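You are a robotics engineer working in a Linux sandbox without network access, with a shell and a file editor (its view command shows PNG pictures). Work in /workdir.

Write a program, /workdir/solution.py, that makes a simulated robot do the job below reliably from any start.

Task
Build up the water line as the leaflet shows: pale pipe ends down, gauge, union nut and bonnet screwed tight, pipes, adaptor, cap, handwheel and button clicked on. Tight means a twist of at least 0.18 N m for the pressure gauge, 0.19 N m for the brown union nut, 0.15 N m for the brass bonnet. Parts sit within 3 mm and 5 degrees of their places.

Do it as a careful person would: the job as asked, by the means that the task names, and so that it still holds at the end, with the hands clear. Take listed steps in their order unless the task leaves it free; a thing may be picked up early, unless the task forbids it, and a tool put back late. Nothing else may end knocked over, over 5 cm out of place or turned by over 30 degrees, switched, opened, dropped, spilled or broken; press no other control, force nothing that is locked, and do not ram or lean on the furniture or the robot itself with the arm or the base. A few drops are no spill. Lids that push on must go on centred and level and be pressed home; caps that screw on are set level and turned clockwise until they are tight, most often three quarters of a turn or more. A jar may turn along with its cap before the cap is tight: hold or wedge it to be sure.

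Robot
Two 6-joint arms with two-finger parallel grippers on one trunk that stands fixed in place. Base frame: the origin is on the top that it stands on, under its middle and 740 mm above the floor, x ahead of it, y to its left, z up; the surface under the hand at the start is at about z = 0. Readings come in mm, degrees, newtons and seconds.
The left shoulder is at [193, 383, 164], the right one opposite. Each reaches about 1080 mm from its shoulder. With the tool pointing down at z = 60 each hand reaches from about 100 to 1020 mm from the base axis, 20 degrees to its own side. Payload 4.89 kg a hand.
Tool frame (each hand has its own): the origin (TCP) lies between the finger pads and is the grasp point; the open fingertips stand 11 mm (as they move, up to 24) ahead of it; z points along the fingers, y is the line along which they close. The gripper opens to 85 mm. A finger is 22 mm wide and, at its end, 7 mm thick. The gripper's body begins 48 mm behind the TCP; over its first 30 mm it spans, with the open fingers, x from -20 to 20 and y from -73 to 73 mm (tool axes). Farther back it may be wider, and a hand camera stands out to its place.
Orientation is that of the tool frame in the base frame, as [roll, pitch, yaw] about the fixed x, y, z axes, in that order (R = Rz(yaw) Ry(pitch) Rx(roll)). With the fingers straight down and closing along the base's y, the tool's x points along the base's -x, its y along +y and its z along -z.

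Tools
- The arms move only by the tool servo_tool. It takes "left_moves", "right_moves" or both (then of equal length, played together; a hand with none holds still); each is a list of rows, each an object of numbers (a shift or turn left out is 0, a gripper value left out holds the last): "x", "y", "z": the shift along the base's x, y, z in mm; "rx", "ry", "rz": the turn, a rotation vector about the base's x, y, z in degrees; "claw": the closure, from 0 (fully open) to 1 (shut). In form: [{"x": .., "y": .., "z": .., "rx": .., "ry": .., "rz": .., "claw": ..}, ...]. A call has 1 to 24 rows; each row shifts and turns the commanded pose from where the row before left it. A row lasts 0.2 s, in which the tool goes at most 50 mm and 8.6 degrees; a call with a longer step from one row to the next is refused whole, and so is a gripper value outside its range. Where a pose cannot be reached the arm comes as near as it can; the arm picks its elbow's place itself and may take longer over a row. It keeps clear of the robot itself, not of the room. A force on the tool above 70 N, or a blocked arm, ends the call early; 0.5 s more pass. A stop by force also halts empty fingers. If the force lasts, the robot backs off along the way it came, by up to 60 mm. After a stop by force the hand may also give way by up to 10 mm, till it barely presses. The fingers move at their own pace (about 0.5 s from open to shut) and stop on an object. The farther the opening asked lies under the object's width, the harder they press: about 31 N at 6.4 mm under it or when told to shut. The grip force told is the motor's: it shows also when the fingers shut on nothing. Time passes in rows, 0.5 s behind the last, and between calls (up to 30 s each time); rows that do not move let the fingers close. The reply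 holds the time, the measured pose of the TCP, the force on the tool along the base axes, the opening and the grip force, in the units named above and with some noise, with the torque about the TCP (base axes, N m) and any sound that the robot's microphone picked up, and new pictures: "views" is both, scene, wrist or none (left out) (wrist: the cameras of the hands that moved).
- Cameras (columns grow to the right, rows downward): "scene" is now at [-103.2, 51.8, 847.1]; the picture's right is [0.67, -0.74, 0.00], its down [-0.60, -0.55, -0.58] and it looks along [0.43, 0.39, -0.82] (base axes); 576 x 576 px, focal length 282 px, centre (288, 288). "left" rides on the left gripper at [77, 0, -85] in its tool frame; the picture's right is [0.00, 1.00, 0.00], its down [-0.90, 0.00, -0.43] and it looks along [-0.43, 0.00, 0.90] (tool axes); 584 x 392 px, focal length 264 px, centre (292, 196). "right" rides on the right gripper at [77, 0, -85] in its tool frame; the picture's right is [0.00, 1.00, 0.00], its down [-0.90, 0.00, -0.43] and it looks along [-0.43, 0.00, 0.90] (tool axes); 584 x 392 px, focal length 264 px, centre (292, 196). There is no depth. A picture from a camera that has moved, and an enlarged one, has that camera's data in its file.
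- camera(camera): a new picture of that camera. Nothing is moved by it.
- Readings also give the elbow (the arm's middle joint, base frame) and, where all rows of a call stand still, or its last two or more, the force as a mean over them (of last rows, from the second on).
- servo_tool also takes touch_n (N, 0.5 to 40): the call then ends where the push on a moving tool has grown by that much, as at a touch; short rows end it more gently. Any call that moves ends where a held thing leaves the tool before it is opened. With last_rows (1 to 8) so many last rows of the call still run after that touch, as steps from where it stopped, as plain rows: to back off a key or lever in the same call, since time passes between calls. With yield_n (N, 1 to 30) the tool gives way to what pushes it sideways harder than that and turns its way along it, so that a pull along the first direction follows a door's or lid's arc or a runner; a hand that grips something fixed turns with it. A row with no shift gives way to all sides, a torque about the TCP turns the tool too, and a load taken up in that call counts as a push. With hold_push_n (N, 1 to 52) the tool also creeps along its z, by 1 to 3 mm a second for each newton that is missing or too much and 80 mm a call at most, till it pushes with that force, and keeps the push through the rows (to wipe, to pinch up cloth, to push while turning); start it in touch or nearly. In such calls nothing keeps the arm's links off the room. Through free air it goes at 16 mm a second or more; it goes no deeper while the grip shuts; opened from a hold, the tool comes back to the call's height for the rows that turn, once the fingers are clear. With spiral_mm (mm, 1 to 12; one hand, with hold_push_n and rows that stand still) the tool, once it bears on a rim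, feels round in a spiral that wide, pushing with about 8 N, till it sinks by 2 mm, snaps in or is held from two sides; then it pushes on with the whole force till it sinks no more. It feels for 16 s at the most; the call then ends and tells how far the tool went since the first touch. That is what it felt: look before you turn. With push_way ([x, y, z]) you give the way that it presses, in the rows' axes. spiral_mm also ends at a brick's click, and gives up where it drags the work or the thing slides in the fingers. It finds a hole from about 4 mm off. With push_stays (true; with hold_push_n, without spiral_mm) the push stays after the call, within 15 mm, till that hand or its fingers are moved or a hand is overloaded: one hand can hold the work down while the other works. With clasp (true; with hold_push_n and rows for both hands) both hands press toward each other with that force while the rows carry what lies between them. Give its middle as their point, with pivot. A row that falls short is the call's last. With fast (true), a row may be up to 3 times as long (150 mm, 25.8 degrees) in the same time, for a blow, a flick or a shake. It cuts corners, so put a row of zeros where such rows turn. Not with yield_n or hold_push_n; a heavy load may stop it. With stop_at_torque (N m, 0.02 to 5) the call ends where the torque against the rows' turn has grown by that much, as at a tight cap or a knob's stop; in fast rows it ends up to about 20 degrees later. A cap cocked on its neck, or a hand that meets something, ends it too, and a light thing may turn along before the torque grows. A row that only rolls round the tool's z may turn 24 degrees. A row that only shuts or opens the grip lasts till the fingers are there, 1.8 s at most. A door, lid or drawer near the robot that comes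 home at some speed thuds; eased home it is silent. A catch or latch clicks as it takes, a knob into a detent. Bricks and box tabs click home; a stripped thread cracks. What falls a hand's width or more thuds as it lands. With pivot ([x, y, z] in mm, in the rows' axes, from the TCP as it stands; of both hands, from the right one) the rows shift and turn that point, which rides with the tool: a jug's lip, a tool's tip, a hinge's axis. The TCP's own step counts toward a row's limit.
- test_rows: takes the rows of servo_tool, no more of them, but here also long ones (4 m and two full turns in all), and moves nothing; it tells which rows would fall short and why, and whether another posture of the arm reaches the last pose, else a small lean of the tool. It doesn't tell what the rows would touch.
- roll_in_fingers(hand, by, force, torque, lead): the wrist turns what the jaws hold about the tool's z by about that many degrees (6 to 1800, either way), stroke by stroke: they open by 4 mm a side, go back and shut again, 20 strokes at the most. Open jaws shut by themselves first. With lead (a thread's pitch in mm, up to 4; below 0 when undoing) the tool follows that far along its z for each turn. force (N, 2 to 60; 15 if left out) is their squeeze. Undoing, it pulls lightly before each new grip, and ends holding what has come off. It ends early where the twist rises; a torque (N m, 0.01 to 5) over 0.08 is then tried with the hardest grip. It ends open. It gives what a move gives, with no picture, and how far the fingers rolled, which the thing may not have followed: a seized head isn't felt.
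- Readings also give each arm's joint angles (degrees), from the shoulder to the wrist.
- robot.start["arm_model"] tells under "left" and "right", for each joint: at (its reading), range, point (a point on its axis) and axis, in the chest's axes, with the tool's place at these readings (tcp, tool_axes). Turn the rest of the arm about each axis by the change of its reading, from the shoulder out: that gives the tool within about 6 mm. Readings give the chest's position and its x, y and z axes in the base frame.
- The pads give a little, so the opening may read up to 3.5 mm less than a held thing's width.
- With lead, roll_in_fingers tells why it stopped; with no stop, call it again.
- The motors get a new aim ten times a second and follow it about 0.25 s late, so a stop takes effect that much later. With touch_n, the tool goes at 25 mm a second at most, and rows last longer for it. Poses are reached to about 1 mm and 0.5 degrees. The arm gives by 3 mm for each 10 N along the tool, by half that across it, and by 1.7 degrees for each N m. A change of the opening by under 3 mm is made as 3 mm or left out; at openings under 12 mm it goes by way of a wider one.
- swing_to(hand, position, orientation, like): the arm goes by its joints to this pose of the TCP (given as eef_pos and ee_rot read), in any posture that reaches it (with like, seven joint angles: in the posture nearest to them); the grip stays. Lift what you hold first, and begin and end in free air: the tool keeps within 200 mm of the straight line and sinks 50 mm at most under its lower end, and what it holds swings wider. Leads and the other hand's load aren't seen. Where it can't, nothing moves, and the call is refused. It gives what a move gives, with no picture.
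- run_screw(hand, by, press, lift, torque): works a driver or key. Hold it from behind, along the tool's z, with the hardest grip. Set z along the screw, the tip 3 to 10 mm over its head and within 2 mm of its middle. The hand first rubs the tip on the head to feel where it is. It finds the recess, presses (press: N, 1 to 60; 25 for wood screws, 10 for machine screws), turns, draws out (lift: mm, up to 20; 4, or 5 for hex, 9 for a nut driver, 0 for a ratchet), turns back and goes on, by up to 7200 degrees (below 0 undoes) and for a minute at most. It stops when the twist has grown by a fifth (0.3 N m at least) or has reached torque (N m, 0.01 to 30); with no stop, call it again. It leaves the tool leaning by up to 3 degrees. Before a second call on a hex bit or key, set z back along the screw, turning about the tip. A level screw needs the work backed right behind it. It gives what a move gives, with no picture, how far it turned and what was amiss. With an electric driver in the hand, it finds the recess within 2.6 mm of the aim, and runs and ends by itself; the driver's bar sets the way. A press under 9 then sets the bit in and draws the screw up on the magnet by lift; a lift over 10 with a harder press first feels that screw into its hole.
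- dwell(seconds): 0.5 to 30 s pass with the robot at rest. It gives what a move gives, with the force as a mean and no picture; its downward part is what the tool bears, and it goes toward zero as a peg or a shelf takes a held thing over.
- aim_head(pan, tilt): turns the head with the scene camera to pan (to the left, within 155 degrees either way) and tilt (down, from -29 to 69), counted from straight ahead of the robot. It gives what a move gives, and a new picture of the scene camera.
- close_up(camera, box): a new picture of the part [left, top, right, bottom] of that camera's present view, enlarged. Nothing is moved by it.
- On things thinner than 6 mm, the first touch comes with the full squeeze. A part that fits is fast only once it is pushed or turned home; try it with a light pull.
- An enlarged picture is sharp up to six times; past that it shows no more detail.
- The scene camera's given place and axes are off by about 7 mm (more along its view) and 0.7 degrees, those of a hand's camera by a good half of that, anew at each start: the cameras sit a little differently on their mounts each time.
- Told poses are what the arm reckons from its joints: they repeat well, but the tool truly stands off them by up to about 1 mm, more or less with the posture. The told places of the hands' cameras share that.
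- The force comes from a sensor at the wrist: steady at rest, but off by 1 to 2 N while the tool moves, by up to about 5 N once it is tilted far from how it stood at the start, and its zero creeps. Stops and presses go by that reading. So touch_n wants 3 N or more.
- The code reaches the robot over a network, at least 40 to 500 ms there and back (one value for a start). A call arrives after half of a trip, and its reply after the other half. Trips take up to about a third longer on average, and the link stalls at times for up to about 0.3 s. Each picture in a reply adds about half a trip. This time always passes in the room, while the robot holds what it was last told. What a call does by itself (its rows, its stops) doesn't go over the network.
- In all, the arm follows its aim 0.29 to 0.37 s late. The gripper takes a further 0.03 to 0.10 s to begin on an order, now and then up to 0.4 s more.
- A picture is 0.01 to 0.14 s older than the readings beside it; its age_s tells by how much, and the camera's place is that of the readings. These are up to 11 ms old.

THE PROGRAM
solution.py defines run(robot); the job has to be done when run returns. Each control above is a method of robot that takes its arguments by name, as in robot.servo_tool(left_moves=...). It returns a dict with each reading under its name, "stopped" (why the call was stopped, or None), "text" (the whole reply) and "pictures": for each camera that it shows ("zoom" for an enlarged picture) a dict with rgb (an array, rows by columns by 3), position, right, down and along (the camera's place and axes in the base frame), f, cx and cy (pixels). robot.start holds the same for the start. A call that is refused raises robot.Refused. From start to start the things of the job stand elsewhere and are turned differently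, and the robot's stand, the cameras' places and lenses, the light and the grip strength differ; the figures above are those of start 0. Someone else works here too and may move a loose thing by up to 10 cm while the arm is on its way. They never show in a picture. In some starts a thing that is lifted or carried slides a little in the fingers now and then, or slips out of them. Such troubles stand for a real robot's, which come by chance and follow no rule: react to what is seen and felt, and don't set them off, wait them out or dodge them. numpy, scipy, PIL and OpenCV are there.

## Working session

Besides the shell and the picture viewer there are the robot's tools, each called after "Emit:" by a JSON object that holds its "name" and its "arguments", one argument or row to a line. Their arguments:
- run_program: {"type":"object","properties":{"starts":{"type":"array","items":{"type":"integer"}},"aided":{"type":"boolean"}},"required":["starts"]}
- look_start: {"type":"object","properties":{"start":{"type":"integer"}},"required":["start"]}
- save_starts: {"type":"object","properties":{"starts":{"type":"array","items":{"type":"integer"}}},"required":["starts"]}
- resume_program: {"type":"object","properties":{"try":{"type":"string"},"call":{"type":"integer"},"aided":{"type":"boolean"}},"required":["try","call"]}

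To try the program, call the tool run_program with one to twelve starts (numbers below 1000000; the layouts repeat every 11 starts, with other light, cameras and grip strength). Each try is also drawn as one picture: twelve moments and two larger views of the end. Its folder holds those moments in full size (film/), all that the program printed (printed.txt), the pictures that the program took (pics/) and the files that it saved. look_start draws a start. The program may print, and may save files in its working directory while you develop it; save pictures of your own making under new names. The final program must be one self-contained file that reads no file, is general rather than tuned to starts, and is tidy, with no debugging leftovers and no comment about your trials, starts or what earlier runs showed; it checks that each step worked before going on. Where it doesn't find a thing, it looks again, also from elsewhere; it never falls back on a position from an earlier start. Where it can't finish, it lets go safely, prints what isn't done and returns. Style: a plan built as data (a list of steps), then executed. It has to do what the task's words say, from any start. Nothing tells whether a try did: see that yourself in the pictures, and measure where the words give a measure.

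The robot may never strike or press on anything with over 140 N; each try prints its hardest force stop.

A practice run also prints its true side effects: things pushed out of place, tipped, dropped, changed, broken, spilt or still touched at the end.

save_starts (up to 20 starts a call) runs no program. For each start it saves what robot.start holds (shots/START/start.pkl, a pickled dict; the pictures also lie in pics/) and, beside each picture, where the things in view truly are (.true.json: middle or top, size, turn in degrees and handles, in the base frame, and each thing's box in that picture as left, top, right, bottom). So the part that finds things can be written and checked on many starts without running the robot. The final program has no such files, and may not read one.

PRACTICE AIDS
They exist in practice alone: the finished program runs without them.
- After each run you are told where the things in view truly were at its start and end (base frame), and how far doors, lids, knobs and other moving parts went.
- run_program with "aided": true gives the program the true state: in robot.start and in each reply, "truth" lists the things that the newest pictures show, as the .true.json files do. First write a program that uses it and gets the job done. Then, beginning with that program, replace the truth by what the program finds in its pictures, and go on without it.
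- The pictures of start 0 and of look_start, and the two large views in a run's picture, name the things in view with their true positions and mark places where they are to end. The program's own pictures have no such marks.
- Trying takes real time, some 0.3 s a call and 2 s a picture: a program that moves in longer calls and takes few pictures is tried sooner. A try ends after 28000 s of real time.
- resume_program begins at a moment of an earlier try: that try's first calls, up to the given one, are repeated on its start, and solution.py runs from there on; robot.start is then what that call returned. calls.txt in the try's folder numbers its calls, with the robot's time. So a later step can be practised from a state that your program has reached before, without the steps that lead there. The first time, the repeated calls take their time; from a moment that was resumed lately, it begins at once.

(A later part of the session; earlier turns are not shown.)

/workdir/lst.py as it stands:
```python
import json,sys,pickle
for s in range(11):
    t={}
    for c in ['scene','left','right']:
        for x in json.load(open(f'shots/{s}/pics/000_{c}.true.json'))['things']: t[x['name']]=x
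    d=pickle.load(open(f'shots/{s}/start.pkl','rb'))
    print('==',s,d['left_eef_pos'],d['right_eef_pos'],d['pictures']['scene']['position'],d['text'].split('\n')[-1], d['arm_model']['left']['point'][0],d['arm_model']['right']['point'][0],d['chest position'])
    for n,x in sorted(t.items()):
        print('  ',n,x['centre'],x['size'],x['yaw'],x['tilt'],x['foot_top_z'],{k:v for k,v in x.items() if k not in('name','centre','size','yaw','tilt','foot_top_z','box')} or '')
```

View /tmp/m0.png

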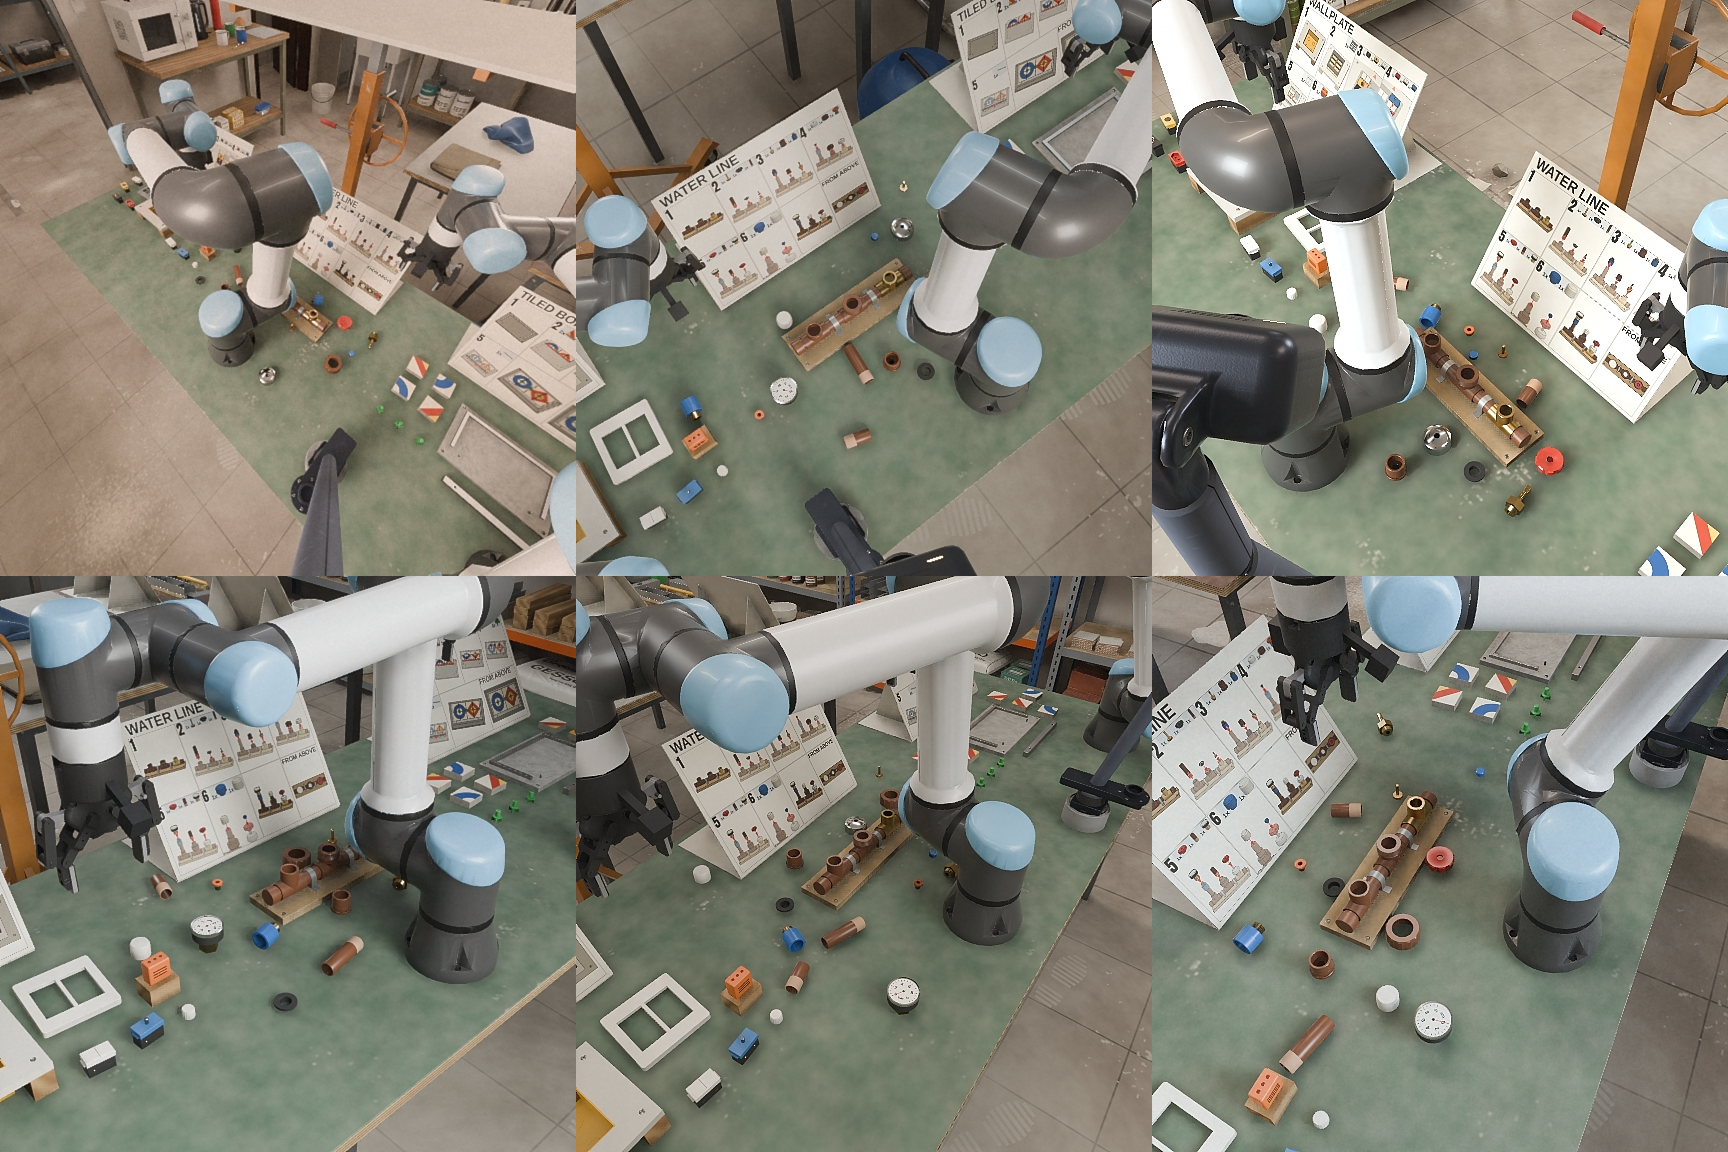

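View /tmp/m1.png

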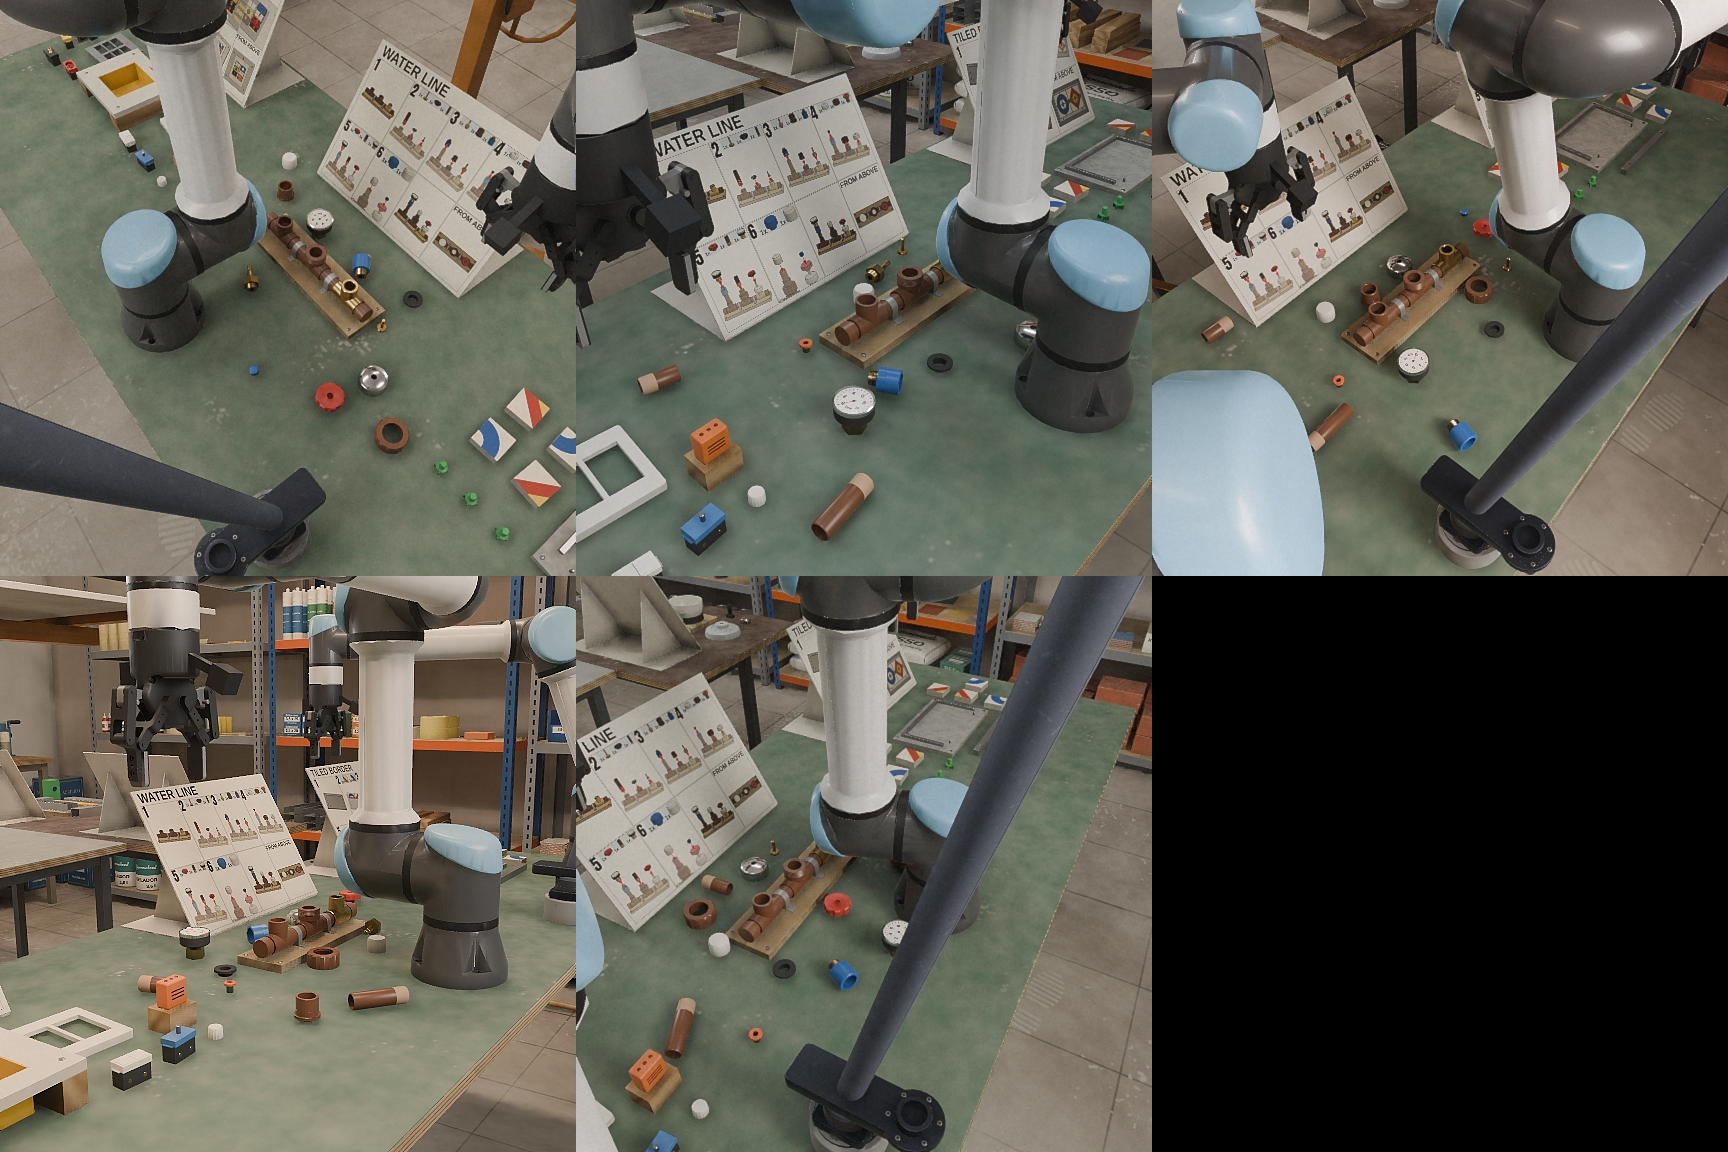

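```bash
cd /workdir; cat > solution.py <<'E'
import numpy as np, json
def run(robot):
    print(json.dumps(robot.start.get('truth'),default=str))
    r=robot.close_up(camera='scene',box=[70,70,330,330]); print(r['text']); print({k:v for k,v in r['pictures']['zoom'].items() if k!='rgb'}, r['pictures']['zoom']['rgb'].shape)
    for b in ([75,150,175,250],[150,110,250,210],[200,80,300,180],[100,210,200,310],[170,170,270,270],[215,140,315,240],[200,250,340,380]):
        robot.close_up(camera='scene',box=b)
    print(dir(robot))
E
```

```text
(no output)
```

Emit:
{"name": "run_program", "arguments": {
  "starts": [1],
  "aided": true
}}

```text
start 1: the program ran to its end; ended at 2 s after 8 calls; force stops 0; side effects: none; picture: runs/003_start1/film.png
truly, at the start (base frame, mm): orange strainer washer middle [276.0, 2.0, 8.0], turned -152.0 degrees; black union gasket middle [150.0, -320.0, 6.0], turned 3.0 degrees; brown union tail middle [206.0, -276.0, 18.0], turned 173.0 degrees; brass jumper middle [516.0, -544.0, 15.0], turned -32.0 degrees; chrome cover dome middle [433.0, -477.0, 12.0], turned -3.0 degrees; long brown pipe middle [244.0, -218.0, 13.0], turned 174.0 degrees; blue adaptor middle [364.0, 103.0, 17.0], turned -6.0 degrees; pressure gauge middle [281.0, -64.0, 23.0], turned -1.0 degrees; short brown pipe middle [123.0, -129.0, 13.0], turned 74.0 degrees; red handwheel middle [306.0, -564.0, 11.0], turned 5.0 degrees; white test cap middle [413.0, -150.0, 13.0], turned 119.0 degrees; blue index button middle [456.0, -418.0, 7.0], turned 9.0 degrees; orange socket tester middle [300.0, 125.0, 35.0], turned -90.0 degrees; red cement tile middle [355.0, -790.0, 8.0], turned 177.0 degrees; blue cement tile middle [440.0,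 -790.0, 8.0], turned 3.0 degrees; leaflet middle [614.0, -980.0, 133.0], turned -90.0 degrees
truly, at the end (base frame, mm): orange strainer washer middle [276.0, 2.0, 8.0], turned -152.0 degrees; black union gasket middle [150.0, -320.0, 6.0], turned 3.0 degrees; brown union tail middle [206.0, -276.0, 18.0], turned 173.0 degrees; brass jumper middle [516.0, -544.0, 15.0], turned -32.0 degrees; chrome cover dome middle [433.0, -477.0, 12.0], turned -3.0 degrees; long brown pipe middle [244.0, -218.0, 13.0], turned 174.0 degrees; blue adaptor middle [364.0, 103.0, 17.0], turned -6.0 degrees; pressure gauge middle [281.0, -64.0, 23.0], turned -1.0 degrees; short brown pipe middle [123.0, -129.0, 13.0], turned 74.0 degrees; red handwheel middle [306.0, -564.0, 11.0], turned 5.0 degrees; white test cap middle [413.0, -150.0, 13.0], turned 119.0 degrees; blue index button middle [456.0, -418.0, 7.0], turned 9.0 degrees; orange socket tester middle [300.0, 125.0, 35.0], turned -90.0 degrees; red cement tile middle [355.0, -790.0, 8.0], turned 177.0 degrees; blue cement tile middle [440.0, -790.0, 8.0], turned 3.0 degrees; leaflet middle [614.0, -980.0, 133.0], turned -90.0 degrees
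8.0, 29.0], "yaw": -32.0, "tilt": 0, "foot_top_z": [0.0, 29.0]}, {"name": "chrome cover dome", "centre": [433.0, -477.0, 12.0], "size": [52.0, 52.0, 23.0], "yaw": -3.0, "tilt": 0, "foot_top_z": [0.0, 23.0]}, {"name": "long brown pipe", "centre": [244.0, -218.0, 13.0], "size": [25.0, 25.0, 85.0], "yaw": 174.0, "tilt": 90, "foot_top_z": [0.0, 25.0]}, {"name": "blue adaptor", "centre": [364.0, 103.0, 17.0], "size": [34.0, 34.0, 43.0], "yaw": -6.0, "tilt": 90, "foot_top_z": [0.0, 34.0]}, {"name": "pressure gauge", "centre": [281.0, -64.0, 23.0], "size": [53.0, 53.0, 46.0], "yaw": -1.0, "tilt": 0, "foot_top_z": [0.0, 46.0]}, {"name": "short brown pipe", "centre": [123.0, -129.0, 13.0], "size": [25.0, 25.0, 52.0], "yaw": 74.0, "tilt": 90, "foot_top_z": [0.0, 25.0]}, {"name": "red handwheel", "centre": [306.0, -564.0, 11.0], "size": [47.0, 47.0, 22.0], "yaw": 5.0, "tilt": 0, "foot_top_z": [0.0, 22.0]}, {"name": "white test cap", "centre": [413.0, -150.0, 13.0], "size": [33.0, 33.0, 26.0], "yaw": 119.0, "tilt": 0, "foot_top_z": [0.0, 26.0]}, {"name": "blue index button", "centre": [456.0, -418.0, 7.0], "size": [17.0, 17.0, 13.0], "yaw": 9.0, "tilt": 0, "foot_top_z": [0.0, 14.0]}, {"name": "orange socket tester", "centre": [300.0, 125.0, 35.0], "size": [38.0, 22.0, 65.0], "yaw": -90.0, "tilt": 0, "foot_top_z": [2.0, 67.0]}, {"name": "red cement tile", "centre": [355.0, -790.0, 8.0], "size": [50.0, 50.0, 16.0], "yaw": 177.0, "tilt": 0, "foot_top_z": [0.0, 16.0]}, {"name": "blue cement tile", "centre": [440.0, -790.0, 8.0], "size": [50.0, 50.0, 16.0], "yaw": 3.0, "tilt": 0, "foot_top_z": [0.0, 16.0]}, {"name": "leaflet", "centre": [614.0, -980.0, 133.0], "size": [420.0, 193.0, 265.0], "yaw": -90.0, "tilt": 0, "foot_top_z": [0.0, 265.0]}]
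2.22 times; it has an f, cx and cy of its own
{'position': array([ -71.6,   -5.5, 1421.5]), 'right': array([-0.6, -0.8,  0. ]), 'down': array([-0.7442,  0.5582, -0.3667]), 'along': array([ 0.2934, -0.22  , -0.9303]), 'f': 1591.1, 'cx': 483.0, 'cy': 483.0, 'age_s': 0.022} (576, 576, 3)
['Refused', '__class__', '__delattr__', '__dict__', '__dir__', '__doc__', '__eq__', '__firstlineno__', '__format__', '__ge__', '__getattr__', '__getattribute__', '__getstate__', '__gt__', '__hash__', '__init__', '__init_subclass__', '__le__', '__lt__', '__module__', '__ne__', '__new__', '__reduce__', '__reduce_ex__', '__repr__', '__setattr__', '__sizeof__', '__static_attributes__', '__str__', '__subclasshook__', '__weakref__', '_answer', '_n', 'start']
```

```bash
cd /workdir; ls -R runs/003_start1; cat runs/003_start1/calls.txt; python3 -c "
from PIL import Image
import glob,numpy as np
f=sorted(glob.glob('runs/003_start1/pics/*zoom*.png'));print(f)
ims=[np.array(Image.open(x).convert('RGB')) for x in f]
print([i.shape for i in ims])
Image.fromarray(np.vstack([np.hstack(ims[1:4]),np.hstack(ims[4:7])])).save('/tmp/a.png')
"
```

```text
runs/003_start1:
calls.txt
film
film.png
pics
printed.txt
solution.py

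runs/003_start1/film:
00_0s.png
01_0s.png
02_0s.png
03_0s.png
04_0s.png
05_0s.png
06_2s.png
07_2s.png
08_2s.png
09_2s.png
10_2s.png
11_2s.png

runs/003_start1/pics:
000_left.json
000_left.png
000_right.json
000_right.png
000_scene.json
000_scene.png
001_zoom.json
001_zoom.png
002_zoom.json
002_zoom.png
003_zoom.json
003_zoom.png
004_zoom.json
004_zoom.png
005_zoom.json
005_zoom.png
006_zoom.json
006_zoom.png
007_zoom.json
007_zoom.png
008_zoom.json
008_zoom.png
1 0.1 s close_up
2 0.3 s close_up
3 0.6 s close_up
4 0.8 s close_up
5 1.0 s close_up
6 1.2 s close_up
7 1.5 s close_up
8 1.7 s close_up
['runs/003_start1/pics/001_zoom.png', 'runs/003_start1/pics/002_zoom.png', 'runs/003_start1/pics/003_zoom.png', 'runs/003_start1/pics/004_zoom.png', 'runs/003_start1/pics/005_zoom.png', 'runs/003_start1/pics/006_zoom.png', 'runs/003_start1/pics/007_zoom.png', 'runs/003_start1/pics/008_zoom.png']
[(576, 576, 3), (576, 576, 3), (576, 576, 3), (576, 576, 3), (576, 576, 3), (576, 576, 3), (576, 576, 3), (576, 576, 3)]
```

View /tmp/a.png

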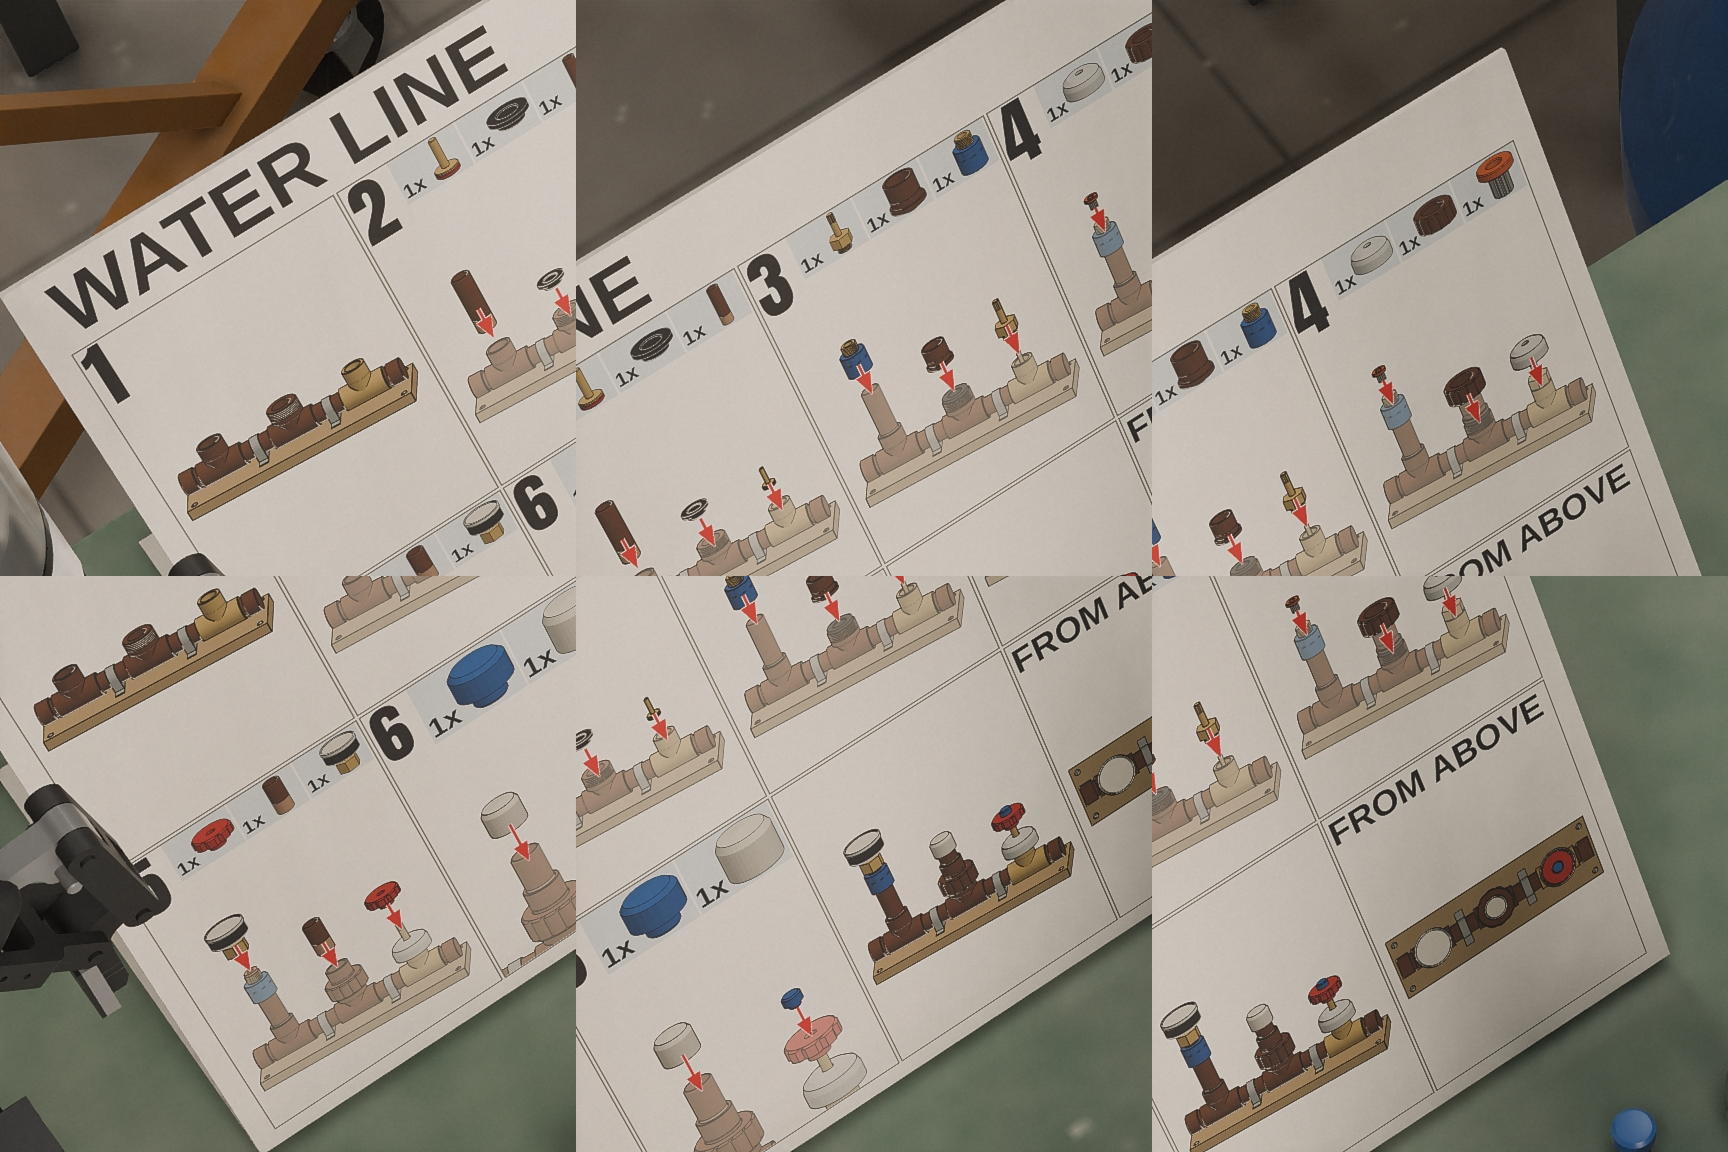

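View /workdir/runs/003_start1/film.png

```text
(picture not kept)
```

View /workdir/runs/003_start1/pics/008_zoom.png

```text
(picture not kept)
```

```bash
mkdir -p /workdir/dev; cd /workdir
cat > dev/kin0.py <<'E'
import numpy as np, pickle, os, time
from scipy.spatial.transform import Rotation as Rot
Z=np.array([0,0,1.])
M=np.diag([1.,-1,1])
def unit(v): return np.asarray(v,float)/np.linalg.norm(v)
def fk(hand,q):
    q0,q1,q3,q4,q5,q6=np.radians(q)
    h=np.array([np.cos(q0),np.sin(q0),0]);n=np.array([-h[1],h[0],0])
    S=np.array([60,-420,164.])
    E=S+425*(h*np.sin(q1)+Z*np.cos(q1))
    W=E+392*(h*np.sin(q1+q3)+Z*np.cos(q1+q3))+134*n
    p=q1+q3-q4
    e=h*np.cos(p)-Z*np.sin(p); d=-(Z*np.cos(p)+h*np.sin(p))
    tz=n*np.cos(q5)+d*np.sin(q5)
    tx=-e*np.cos(q6)-np.cross(tz,e)*np.sin(q6)
    P=W+100*e+242*tz; R=np.column_stack([tx,np.cross(tz,tx),tz])
    return (M@P,M@R@M) if hand=='left' else (P,R)
LO=np.array([-170,-95,2,-66,-170,-175.]);HI=np.array([170,112,164,273,170,175.])
def ik(hand,P,R):
    if hand=='left': P,R=M@P,M@R@M
    tx,tz=R[:,0],R[:,2]
    rel=P-242*tz-np.array([60,-420,164.]); rho=np.hypot(*rel[:2])
    if rho<135: return None
    q0=np.arctan2(rel[1],rel[0])-np.arcsin(134/rho)
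    h=np.array([np.cos(q0),np.sin(q0),0]);n=np.array([-h[1],h[0],0])
    q5=np.arccos(np.clip(tz@n,-1,1)); d=unit(tz-n*np.cos(q5))
    p=np.arctan2(-d@h,-d[2]); e=h*np.cos(p)-Z*np.sin(p)
    w=rel-100*e; r,z=w@h,w[2]
    c=(r*r+z*z-425**2-392**2)/(2*425*392)
    if abs(c)>1: return None
    q3=np.arccos(c); q1=np.arctan2(r,z)-np.arctan2(392*np.sin(q3),425+392*c)
    q6=np.arctan2(-tx@np.cross(tz,e),-tx@e)
    q=np.degrees([q0,q1,q3,q1+q3-p,q5,q6]); q[0]=(q[0]+180)%360-180
    return q if np.all(q>=LO) and np.all(q<=HI) else None
def tool(yaw,pitch=0,roll=0):
    "yaw: azimuth of -tool x; pitch>0: fingers point toward +tool x side (camera looks more straight down)"
    return Rot.from_euler('z',yaw,degrees=True).as_matrix()@np.diag([-1.,1,-1])@Rot.from_euler('YX',[pitch,roll],degrees=True).as_matrix()
class Bot:
    def __init__(s,robot):
        s.r=robot; s.last=robot.start; s.shots=[]
    def pose(s,h): return np.array(s.last[h+'_eef_pos'],float),Rot.from_euler('xyz',s.last[h+'_ee_rot'],degrees=True).as_matrix()
    def q(s,h): return np.delete(np.array(s.last[h+'_joint angles'],float),2)
    def rows(s,h,poses,claw=None,step=45,ang=8):
        P,R=s.pose(h); out=[]
        for P2,R2 in poses:
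            d=P2-P; w=Rot.from_matrix(R2@R.T).as_rotvec(degrees=True)
            n=max(1,int(np.ceil(max(np.linalg.norm(d)/step,np.linalg.norm(w)/ang))))
            row=dict(zip(['x','y','z','rx','ry','rz'],map(float,np.r_[d,w]/n)))
            if claw is not None: row['claw']=claw
            out+=[row]*n; P,R=P2,R2
        return out
    def servo(s,h,rows,**k):
        for i in range(0,len(rows),24):
            s.last=s.r.servo_tool(**{h+'_moves':rows[i:i+24]},**k)
            if s.last['stopped']: print('STOP',s.last['stopped']); break
        return s.last
    def line(s,h,P,R=None,step=45,claw=None,**k):
        if R is None: R=s.pose(h)[1]
        return s.servo(h,s.rows(h,[(np.array(P,float),R)],claw,step),**k)
    def jmove(s,h,P,R,claw=None):
        q1=ik(h,np.array(P,float),R); q0=s.q(h)
        if q1 is None: print('NO IK',P); return None
        n=max(1,int(np.ceil(np.abs(q1-q0).max()/6)))
        return s.servo(h,s.rows(h,[fk(h,q0+(q1-q0)*t) for t in np.arange(1,n+1)/n],claw))
    def snap(s,h,name,box=None):
        r=s.r.camera(camera=h) if box is None else s.r.close_up(camera=h,box=box)
        p=dict(list(r['pictures'].values())[0]); p['name']=name; p['hand']=h; p['tool']=s.pose(h) if h!='scene' else None; p['truth']=r.get('truth')
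        s.shots.append(p); return p
    def zoom_at(s,h,name,X,rad):
        P,R=s.pose(h); v=R.T@(np.array(X,float)-P)-[77,0,-85]
        dep=v@[-.43,0,.903]; u=292+264*v[1]/dep; w=196+264*(v@[-.903,0,-.43])/dep; k=max(33,264*rad/dep)
        return s.snap(h,name,[int(max(0,u-k)),int(max(0,w-k)),int(min(584,u+k)),int(min(392,w+k))])
    def save(s,f='shots.pkl'): pickle.dump(s.shots,open(f,'wb'))
E
cat > dev/e1.py <<'E'
def run(robot):
    b=Bot(robot); print(os.getcwd(),os.listdir('.'))
    for h in ['left','right']:
        print(fk(h,b.q(h))[0],b.pose(h)[0],ik(h,*b.pose(h)),b.q(h))
    t=time.time()
    r=b.line('right',[400,-300,350]); print(r['text'],time.time()-t); print(r.keys())
    h='left'
    r=b.jmove(h,[380,420,380],tool(0,25.4)); print(r['text'],time.time()-t)
    b.snap(h,'survey'); print(time.time()-t)
    b.snap(h,'q1',[0,0,292,196]); print(time.time()-t)
    b.snap(h,'q2',[200,100,300,200]);print(time.time()-t)
    r=b.jmove(h,[380,420,380],tool(180,25.4)); 
    r=b.jmove(h,[420,420,380],tool(0,45),claw=1); print(r['text'],time.time()-t)
    b.snap(h,'survey2')
    r=b.jmove(h,[400,420,200],tool(0,0),claw=0); print(r['text'],time.time()-t)
    b.snap(h,'m')
    print(robot.test_rows(left_moves=[dict(x=-250,y=0,z=-150)])['text'])
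    print(robot.test_rows(left_moves=[dict(x=-250,y=0,z=-150)]))
    b.save()
E
cat dev/kin0.py dev/e1.py > solution.py
```

```text
(no output)
```

Emit:
{"name": "run_program", "arguments": {
  "starts": [5]
}}

```text
start 5: the program ran to its end; ended at 23 s after 14 calls; force stops 0; side effects: none; picture: runs/004_start5/film.png
truly, at the start (base frame, mm): orange strainer washer middle [475.0, 490.0, 8.0], turned 168.0 degrees; black union gasket middle [403.0, 503.0, 6.0], turned -70.0 degrees; brown union tail middle [344.0, 634.0, 18.0], turned -17.0 degrees; brass jumper middle [407.0, 274.0, 15.0], turned 95.0 degrees; chrome cover dome middle [219.0, 141.0, 12.0], turned -123.0 degrees; long brown pipe middle [298.0, 744.0, 13.0], turned 79.0 degrees; blue adaptor middle [465.0, 640.0, 17.0], turned 85.0 degrees; brass bonnet middle [518.0, 125.0, 13.0], turned 47.0 degrees; brown union nut middle [263.0, 529.0, 12.0], turned 106.0 degrees; pressure gauge middle [152.0, 650.0, 23.0], turned -35.0 degrees; short brown pipe middle [467.0, 354.0, 13.0], turned -153.0 degrees; red handwheel middle [271.0, 381.0, 11.0], turned -10.0 degrees; white test cap middle [232.0, 636.0, 13.0], turned -93.0 degrees; blue index button middle [293.0, 160.0, 7.0], turned -154.0 degrees; red cement tile middle [440.0, -5.0, 8.0], turned -85.0 degrees; blue cement tile middle [355.0, -5.0, 8.0], turned 94.0 degrees
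truly, at the end (base frame, mm): orange strainer washer middle [475.0, 490.0, 8.0], turned 168.0 degrees; black union gasket middle [403.0, 503.0, 6.0], turned -70.0 degrees; brown union tail middle [344.0, 634.0, 18.0], turned -17.0 degrees; brass jumper middle [407.0, 274.0, 15.0], turned 95.0 degrees; chrome cover dome middle [219.0, 141.0, 12.0], turned -123.0 degrees; long brown pipe middle [298.0, 744.0, 13.0], turned 79.0 degrees; blue adaptor middle [465.0, 640.0, 17.0], turned 85.0 degrees; brass bonnet middle [518.0, 125.0, 13.0], turned 47.0 degrees; brown union nut middle [263.0, 529.0, 12.0], turned 106.0 degrees; pressure gauge middle [152.0, 650.0, 23.0], turned -35.0 degrees; short brown pipe middle [467.0, 354.0, 13.0], turned -153.0 degrees; red handwheel middle [271.0, 381.0, 11.0], turned -10.0 degrees; white test cap middle [232.0, 636.0, 13.0], turned -93.0 degrees; blue index button middle [293.0, 160.0, 7.0], turned -154.0 degrees; leaflet middle [617.0, 435.0, 133.0], turned -91.0 degrees; leaflet middle [614.0, -280.0, 133.0], turned -90.0 degrees
80.0]
right_ft_force: [-0.1, -0.1, -0.6]
right_moment: [0.01, 0.0, -0.02]
right_width: 85.2
right_grasp_force: 0.1
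right_joint angles: [-2.4, -21.5, 0.0, 106.7, 85.3, 90.0, -2.4]
right_elbow: [-94.9, -406.2, 558.9]
left joints allow a turn about the tool's z of: [150.0, -190.0]
chest position: [0.2, 0.0, 164.0]
chest axes: [[1.0, -0.0001, 0.0], [0.0001, 1.0, 0.0], [0.0, 0.0, 1.0]] 1.3923122882843018
1.8692619800567627
2.2180631160736084
2.548041343688965
clock: 18.9
left_eef_pos: [420.3, 419.7, 380.1]
left_ee_rot: [-179.7, -44.8, -180.0]
left_ft_force: [0.5, 1.9, 0.6]
left_moment: [-0.24, -0.1, 0.22]
left_width: 0.0
left_grasp_force: 33.2
left_joint angles: [-14.8, 6.9, 0.0, 77.9, 40.9, 100.0, -10.6]
left_elbow: [111.1, 426.0, 586.0]
right_eef_pos: [400.4, -300.3, 350.2]
right_ee_rot: [180.0, 0.1, -180.0]
right_ft_force: [-0.6, -0.2, -0.7]
right_moment: [0.01, -0.09, -0.02]
right_width: 85.2
right_grasp_force: 0.2
right_joint angles: [-2.4, -21.5, 0.0, 106.7, 85.3, 90.0, -2.4]
right_elbow: [-96.1, -406.0, 559.1]
left joints allow a turn about the tool's z of: [160.0, -180.0]
chest position: [0.2, 0.0, 164.0]
chest axes: [[1.0, 0.0, 0.0], [0.0, 1.0, 0.0], [0.0, 0.0, 1.0]] 6.671414375305176
clock: 22.3
left_eef_pos: [399.5, 419.8, 199.7]
left_ee_rot: [-179.9, -0.2, 179.9]
left_ft_force: [0.0, -0.3, 0.7]
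left_moment: [0.05, 0.0, -0.01]
left_width: 85.2
left_grasp_force: 0.0
left_joint angles: [-23.2, -22.4, 0.0, 129.4, 106.8, 90.0, -23.3]
left_elbow: [-86.0, 350.1, 557.0]
right_eef_pos: [400.4, -300.3, 350.2]
right_ee_rot: [179.9, 0.1, -180.0]
right_ft_force: [-0.4, -0.2, -0.5]
right_moment: [0.02, -0.06, -0.01]
right_width: 85.2
right_grasp_force: 0.0
right_joint angles: [-2.4, -21.5, 0.0, 106.7, 85.3, 89.9, -2.5]
right_elbow: [-95.0, -406.0, 559.0]
left joints allow a turn about the tool's z of: [150.0, -190.0]
chest position: [0.2, 0.0, 164.0]
chest axes: [[1.0, 0.0, 0.0], [0.0, 1.0, 0.0], [0.0, 0.0, 1.0]] 8.078495502471924
left hand would fall short: row 1 (row 1: the arm would meet the robot's body; short by 129.0 mm and 0.0 degrees; no clear posture reaches the last pose from here)
{'stopped': None, 'text': "left hand would fall short: row 1 (row 1: the arm would meet the robot's body; short by 129.0 mm and 0.0 degrees; no clear posture reaches the last pose from here)", 'left hand would fall short': "row 1 (row 1: the arm would meet the robot's body; short by 129.0 mm and 0.0 degrees; no clear posture reaches the last pose from here)", 'pictures': {}}
```

```bash
cd /workdir; ls -R runs/004_start5 | head -40; head -40 runs/004_start5/printed.txt; cat > dev/mont.py <<'E'
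import sys,pickle,numpy as np,cv2
def mont(ims,cols,out,size=None,labels=None):
    if size: ims=[cv2.resize(i,None,fx=size/max(i.shape[:2]),fy=size/max(i.shape[:2]),interpolation=cv2.INTER_AREA) for i in ims]
    H=max(i.shape[0] for i in ims);W=max(i.shape[1] for i in ims)
    rows=(len(ims)+cols-1)//cols; o=np.zeros((rows*H,cols*W,3),np.uint8)
    for k,i in enumerate(ims):
        y,x=k//cols*H,k%cols*W; o[y:y+i.shape[0],x:x+i.shape[1]]=i
        if labels: cv2.putText(o,str(labels[k]),(x+4,y+14),0,.5,(255,255,0),1,cv2.LINE_AA)
    cv2.imwrite(out,o[...,::-1])
if __name__=='__main__':
    s=pickle.load(open(sys.argv[1],'rb')); a,b=map(int,sys.argv[2].split(':')); s=s[a:b]
    mont([p['rgb'] for p in s],int(sys.argv[3]),'/tmp/a.png',int(sys.argv[4]) if len(sys.argv)>4 else None,[p['name'] for p in s])
E
python3 dev/mont.py $(find runs/004_start5 -name shots.pkl) 0:6 3
```

```text
runs/004_start5:
calls.txt
film
film.png
pics
printed.txt
shots.pkl
solution.py

runs/004_start5/film:
00_0s.png
01_0s.png
02_5s.png
03_5s.png
04_11s.png
05_11s.png
06_18s.png
07_18s.png
08_23s.png
09_23s.png
10_23s.png
11_23s.png

runs/004_start5/pics:
000_left.json
000_left.png
000_right.json
000_right.png
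000_scene.json
000_scene.png
003_left.json
003_left.png
004_zoom.json
004_zoom.png
005_zoom.json
005_zoom.png
013_left.json
013_left.png
015_left.json
015_left.png
/workdir/runs/004_start5 ['.link', 'solution.py', 'printed.txt', 'pics']
[388.61718565 454.38891443 336.3358334 ] [388.7 454.5 336.2] [-29.95042952 -26.39193009 111.51234115  85.20705685  89.95007496
 -29.95039177] [-29.9 -26.4 111.5  85.2  90.  -30. ]
[472.44534579  50.5625253  265.75609571] [472.3  50.8 266.3] [36.44951928 16.96440032 82.18733035 99.23216876 90.05941141 36.44947757] [36.4 17.  82.2 99.2 90.  36.4]
clock: 2.5
left_eef_pos: [388.7, 454.5, 336.1]
left_ee_rot: [-180.0, 0.1, -180.0]
left_ft_force: [0.1, -0.3, 0.1]
left_moment: [0.04, 0.01, 0.0]
left_width: 85.2
left_grasp_force: 0.1
left_joint angles: [-30.0, -26.4, 0.0, 111.5, 85.2, 89.9, -30.0]
left_elbow: [-99.9, 320.1, 545.1]
right_eef_pos: [400.2, -300.5, 350.1]
right_ee_rot: [179.7, 0.2, -179.9]
right_ft_force: [-0.3, -0.1, -0.9]
right_moment: [0.01, -0.02, -0.02]
right_width: 85.2
right_grasp_force: 0.0
right_joint angles: [-2.7, -21.7, 0.0, 106.9, 85.4, 89.6, -2.7]
right_elbow: [-96.9, -406.1, 559.1]
right joints allow a turn about the tool's z of: [170.0, -170.0]
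chest position: [0.2, 0.0, 164.0]
chest axes: [[1.0, -0.0001, 0.0], [0.0001, 1.0, 0.0], [0.0, 0.0, 1.0]] 0.8209879398345947
dict_keys(['stopped', 'text', 'clock', 'left_eef_pos', 'left_ee_rot', 'left_ft_force', 'left_moment', 'left_width', 'left_grasp_force', 'left_joint angles', 'left_elbow', 'right_eef_pos', 'right_ee_rot', 'right_ft_force', 'right_moment', 'right_width', 'right_grasp_force', 'right_joint angles', 'right_elbow', "right joints allow a turn about the tool's z of", 'chest position', 'chest axes', 'pictures'])
clock: 4.3
left_eef_pos: [380.0, 420.0, 380.0]
left_ee_rot: [-180.0, -25.1, 179.9]
left_ft_force: [0.6, 1.2, -0.1]
left_moment: [-0.19, 0.06, 0.06]
left_width: 85.2
left_grasp_force: 0.0
left_joint angles: [-18.4, -10.6, 0.0, 92.1, 57.5, 97.8, -16.9]
left_elbow: [-12.1, 389.0, 582.0]
right_eef_pos: [400.4, -300.4, 350.2]
right_ee_rot: [180.0, 0.1, -180.0]
right_ft_force: [-0.1, -0.1, -0.6]
right_moment: [0.01, 0.0, -0.02]
right_width: 85.2
right_grasp_force: 0.1
```

View /tmp/a.png

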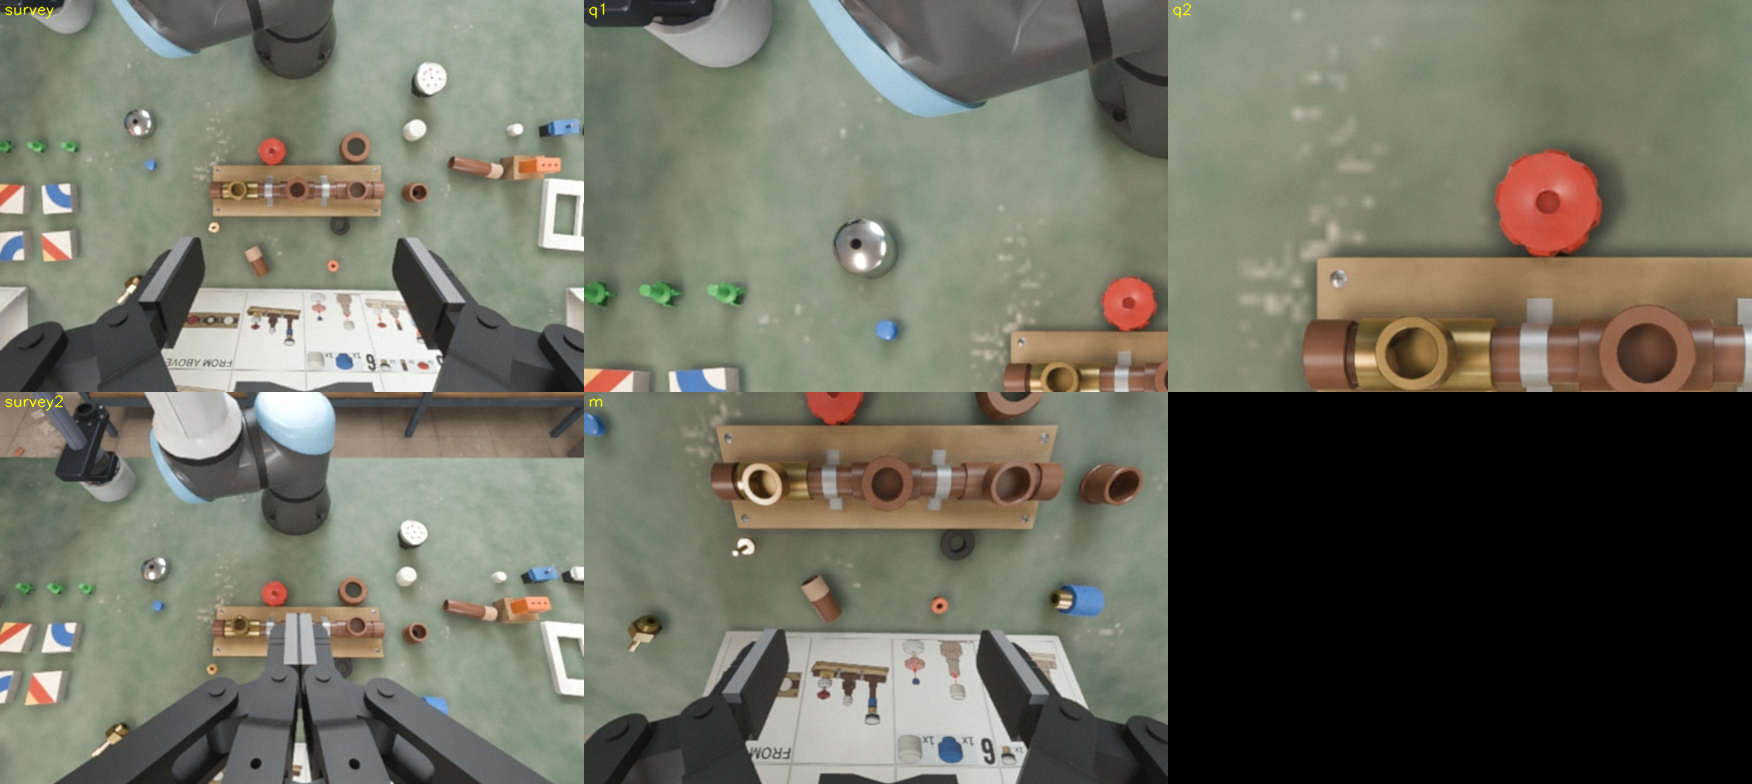

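```bash
cd /workdir; cat > dev/e2.py <<'E'
CAM=np.array([77,0,-85.])
def view(b,h,X,yaw,pitch,off,dist):
    "target 'off' degrees up from the camera axis"
    R=tool(yaw,pitch); a=np.radians(25.4-off); v=np.array([-np.sin(a),0,np.cos(a)])
    P=np.array(X,float)-R@(CAM+dist*v)
    if ik(h,P,R) is None: print('noik',X,yaw,pitch); return False
    P0,R0=b.pose(h)
    if P0[2]<170: b.line(h,[P0[0],P0[1],170])
    b.jmove(h,[P[0],P[1],max(P[2],170)],R); b.line(h,P,R); b.last=b.r.dwell(seconds=0.5)
    if np.linalg.norm(b.pose(h)[0]-P)>3: print('short',X,yaw,pitch,b.pose(h)[0],P)
    return True
def run(robot):
    b=Bot(robot); h='left'
    b.line('right',[400,-300,350])
    C=np.array([338,425,40.])
    for yaw,pitch in [(0,0),(0,30),(90,0),(-90,0),(-150,0),(90,30),(-90,30),(0,-20),(90,-25),(-90,-25)]:
        if view(b,h,C,yaw,pitch,12,260):
            b.zoom_at(h,f'man{yaw},{pitch}',C,160)
            for k,y in enumerate([-100,0,100]): b.zoom_at(h,f'port{k} {yaw},{pitch}',C+[0,y,10],45)
    b.save('man.pkl'); b.shots=[]
    T={'strainer':[475,490,8],'gasket':[403,503,6],'tail':[344,634,18],'jumper':[407,274,15],'dome':[219,141,12],'long':[298,744,13],'adaptor':[465,640,17],'bonnet':[518,125,13],'nut':[263,529,12],'gauge':[152,650,23],'short':[467,354,13],'wheel':[271,381,11],'cap':[232,636,13],'button':[293,160,7]}
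    Y={'strainer':(0,0),'gasket':(0,80),'tail':(0,-90),'jumper':(0,90),'dome':(-90,-120),'long':(90,0),'adaptor':(0,0),'bonnet':(0,-40),'nut':(90,-100),'gauge':(90,-160),'short':(0,-60),'wheel':(-90,90),'cap':(90,-120),'button':(-90,30)}
    rad={'long':52,'gauge':42,'bonnet':38,'nut':36,'dome':36,'wheel':32,'short':36,'adaptor':34,'tail':30}
    for n,X in T.items():
        if view(b,h,X,Y[n][0],10,12,190): b.zoom_at(h,n,X,rad.get(n,24))
        if view(b,h,X,Y[n][1],-20,-18,230): b.zoom_at(h,n,X,rad.get(n,24))
    b.save('parts.pkl')
E
cat dev/kin0.py dev/e2.py > solution.py
```

```text
(no output)
```

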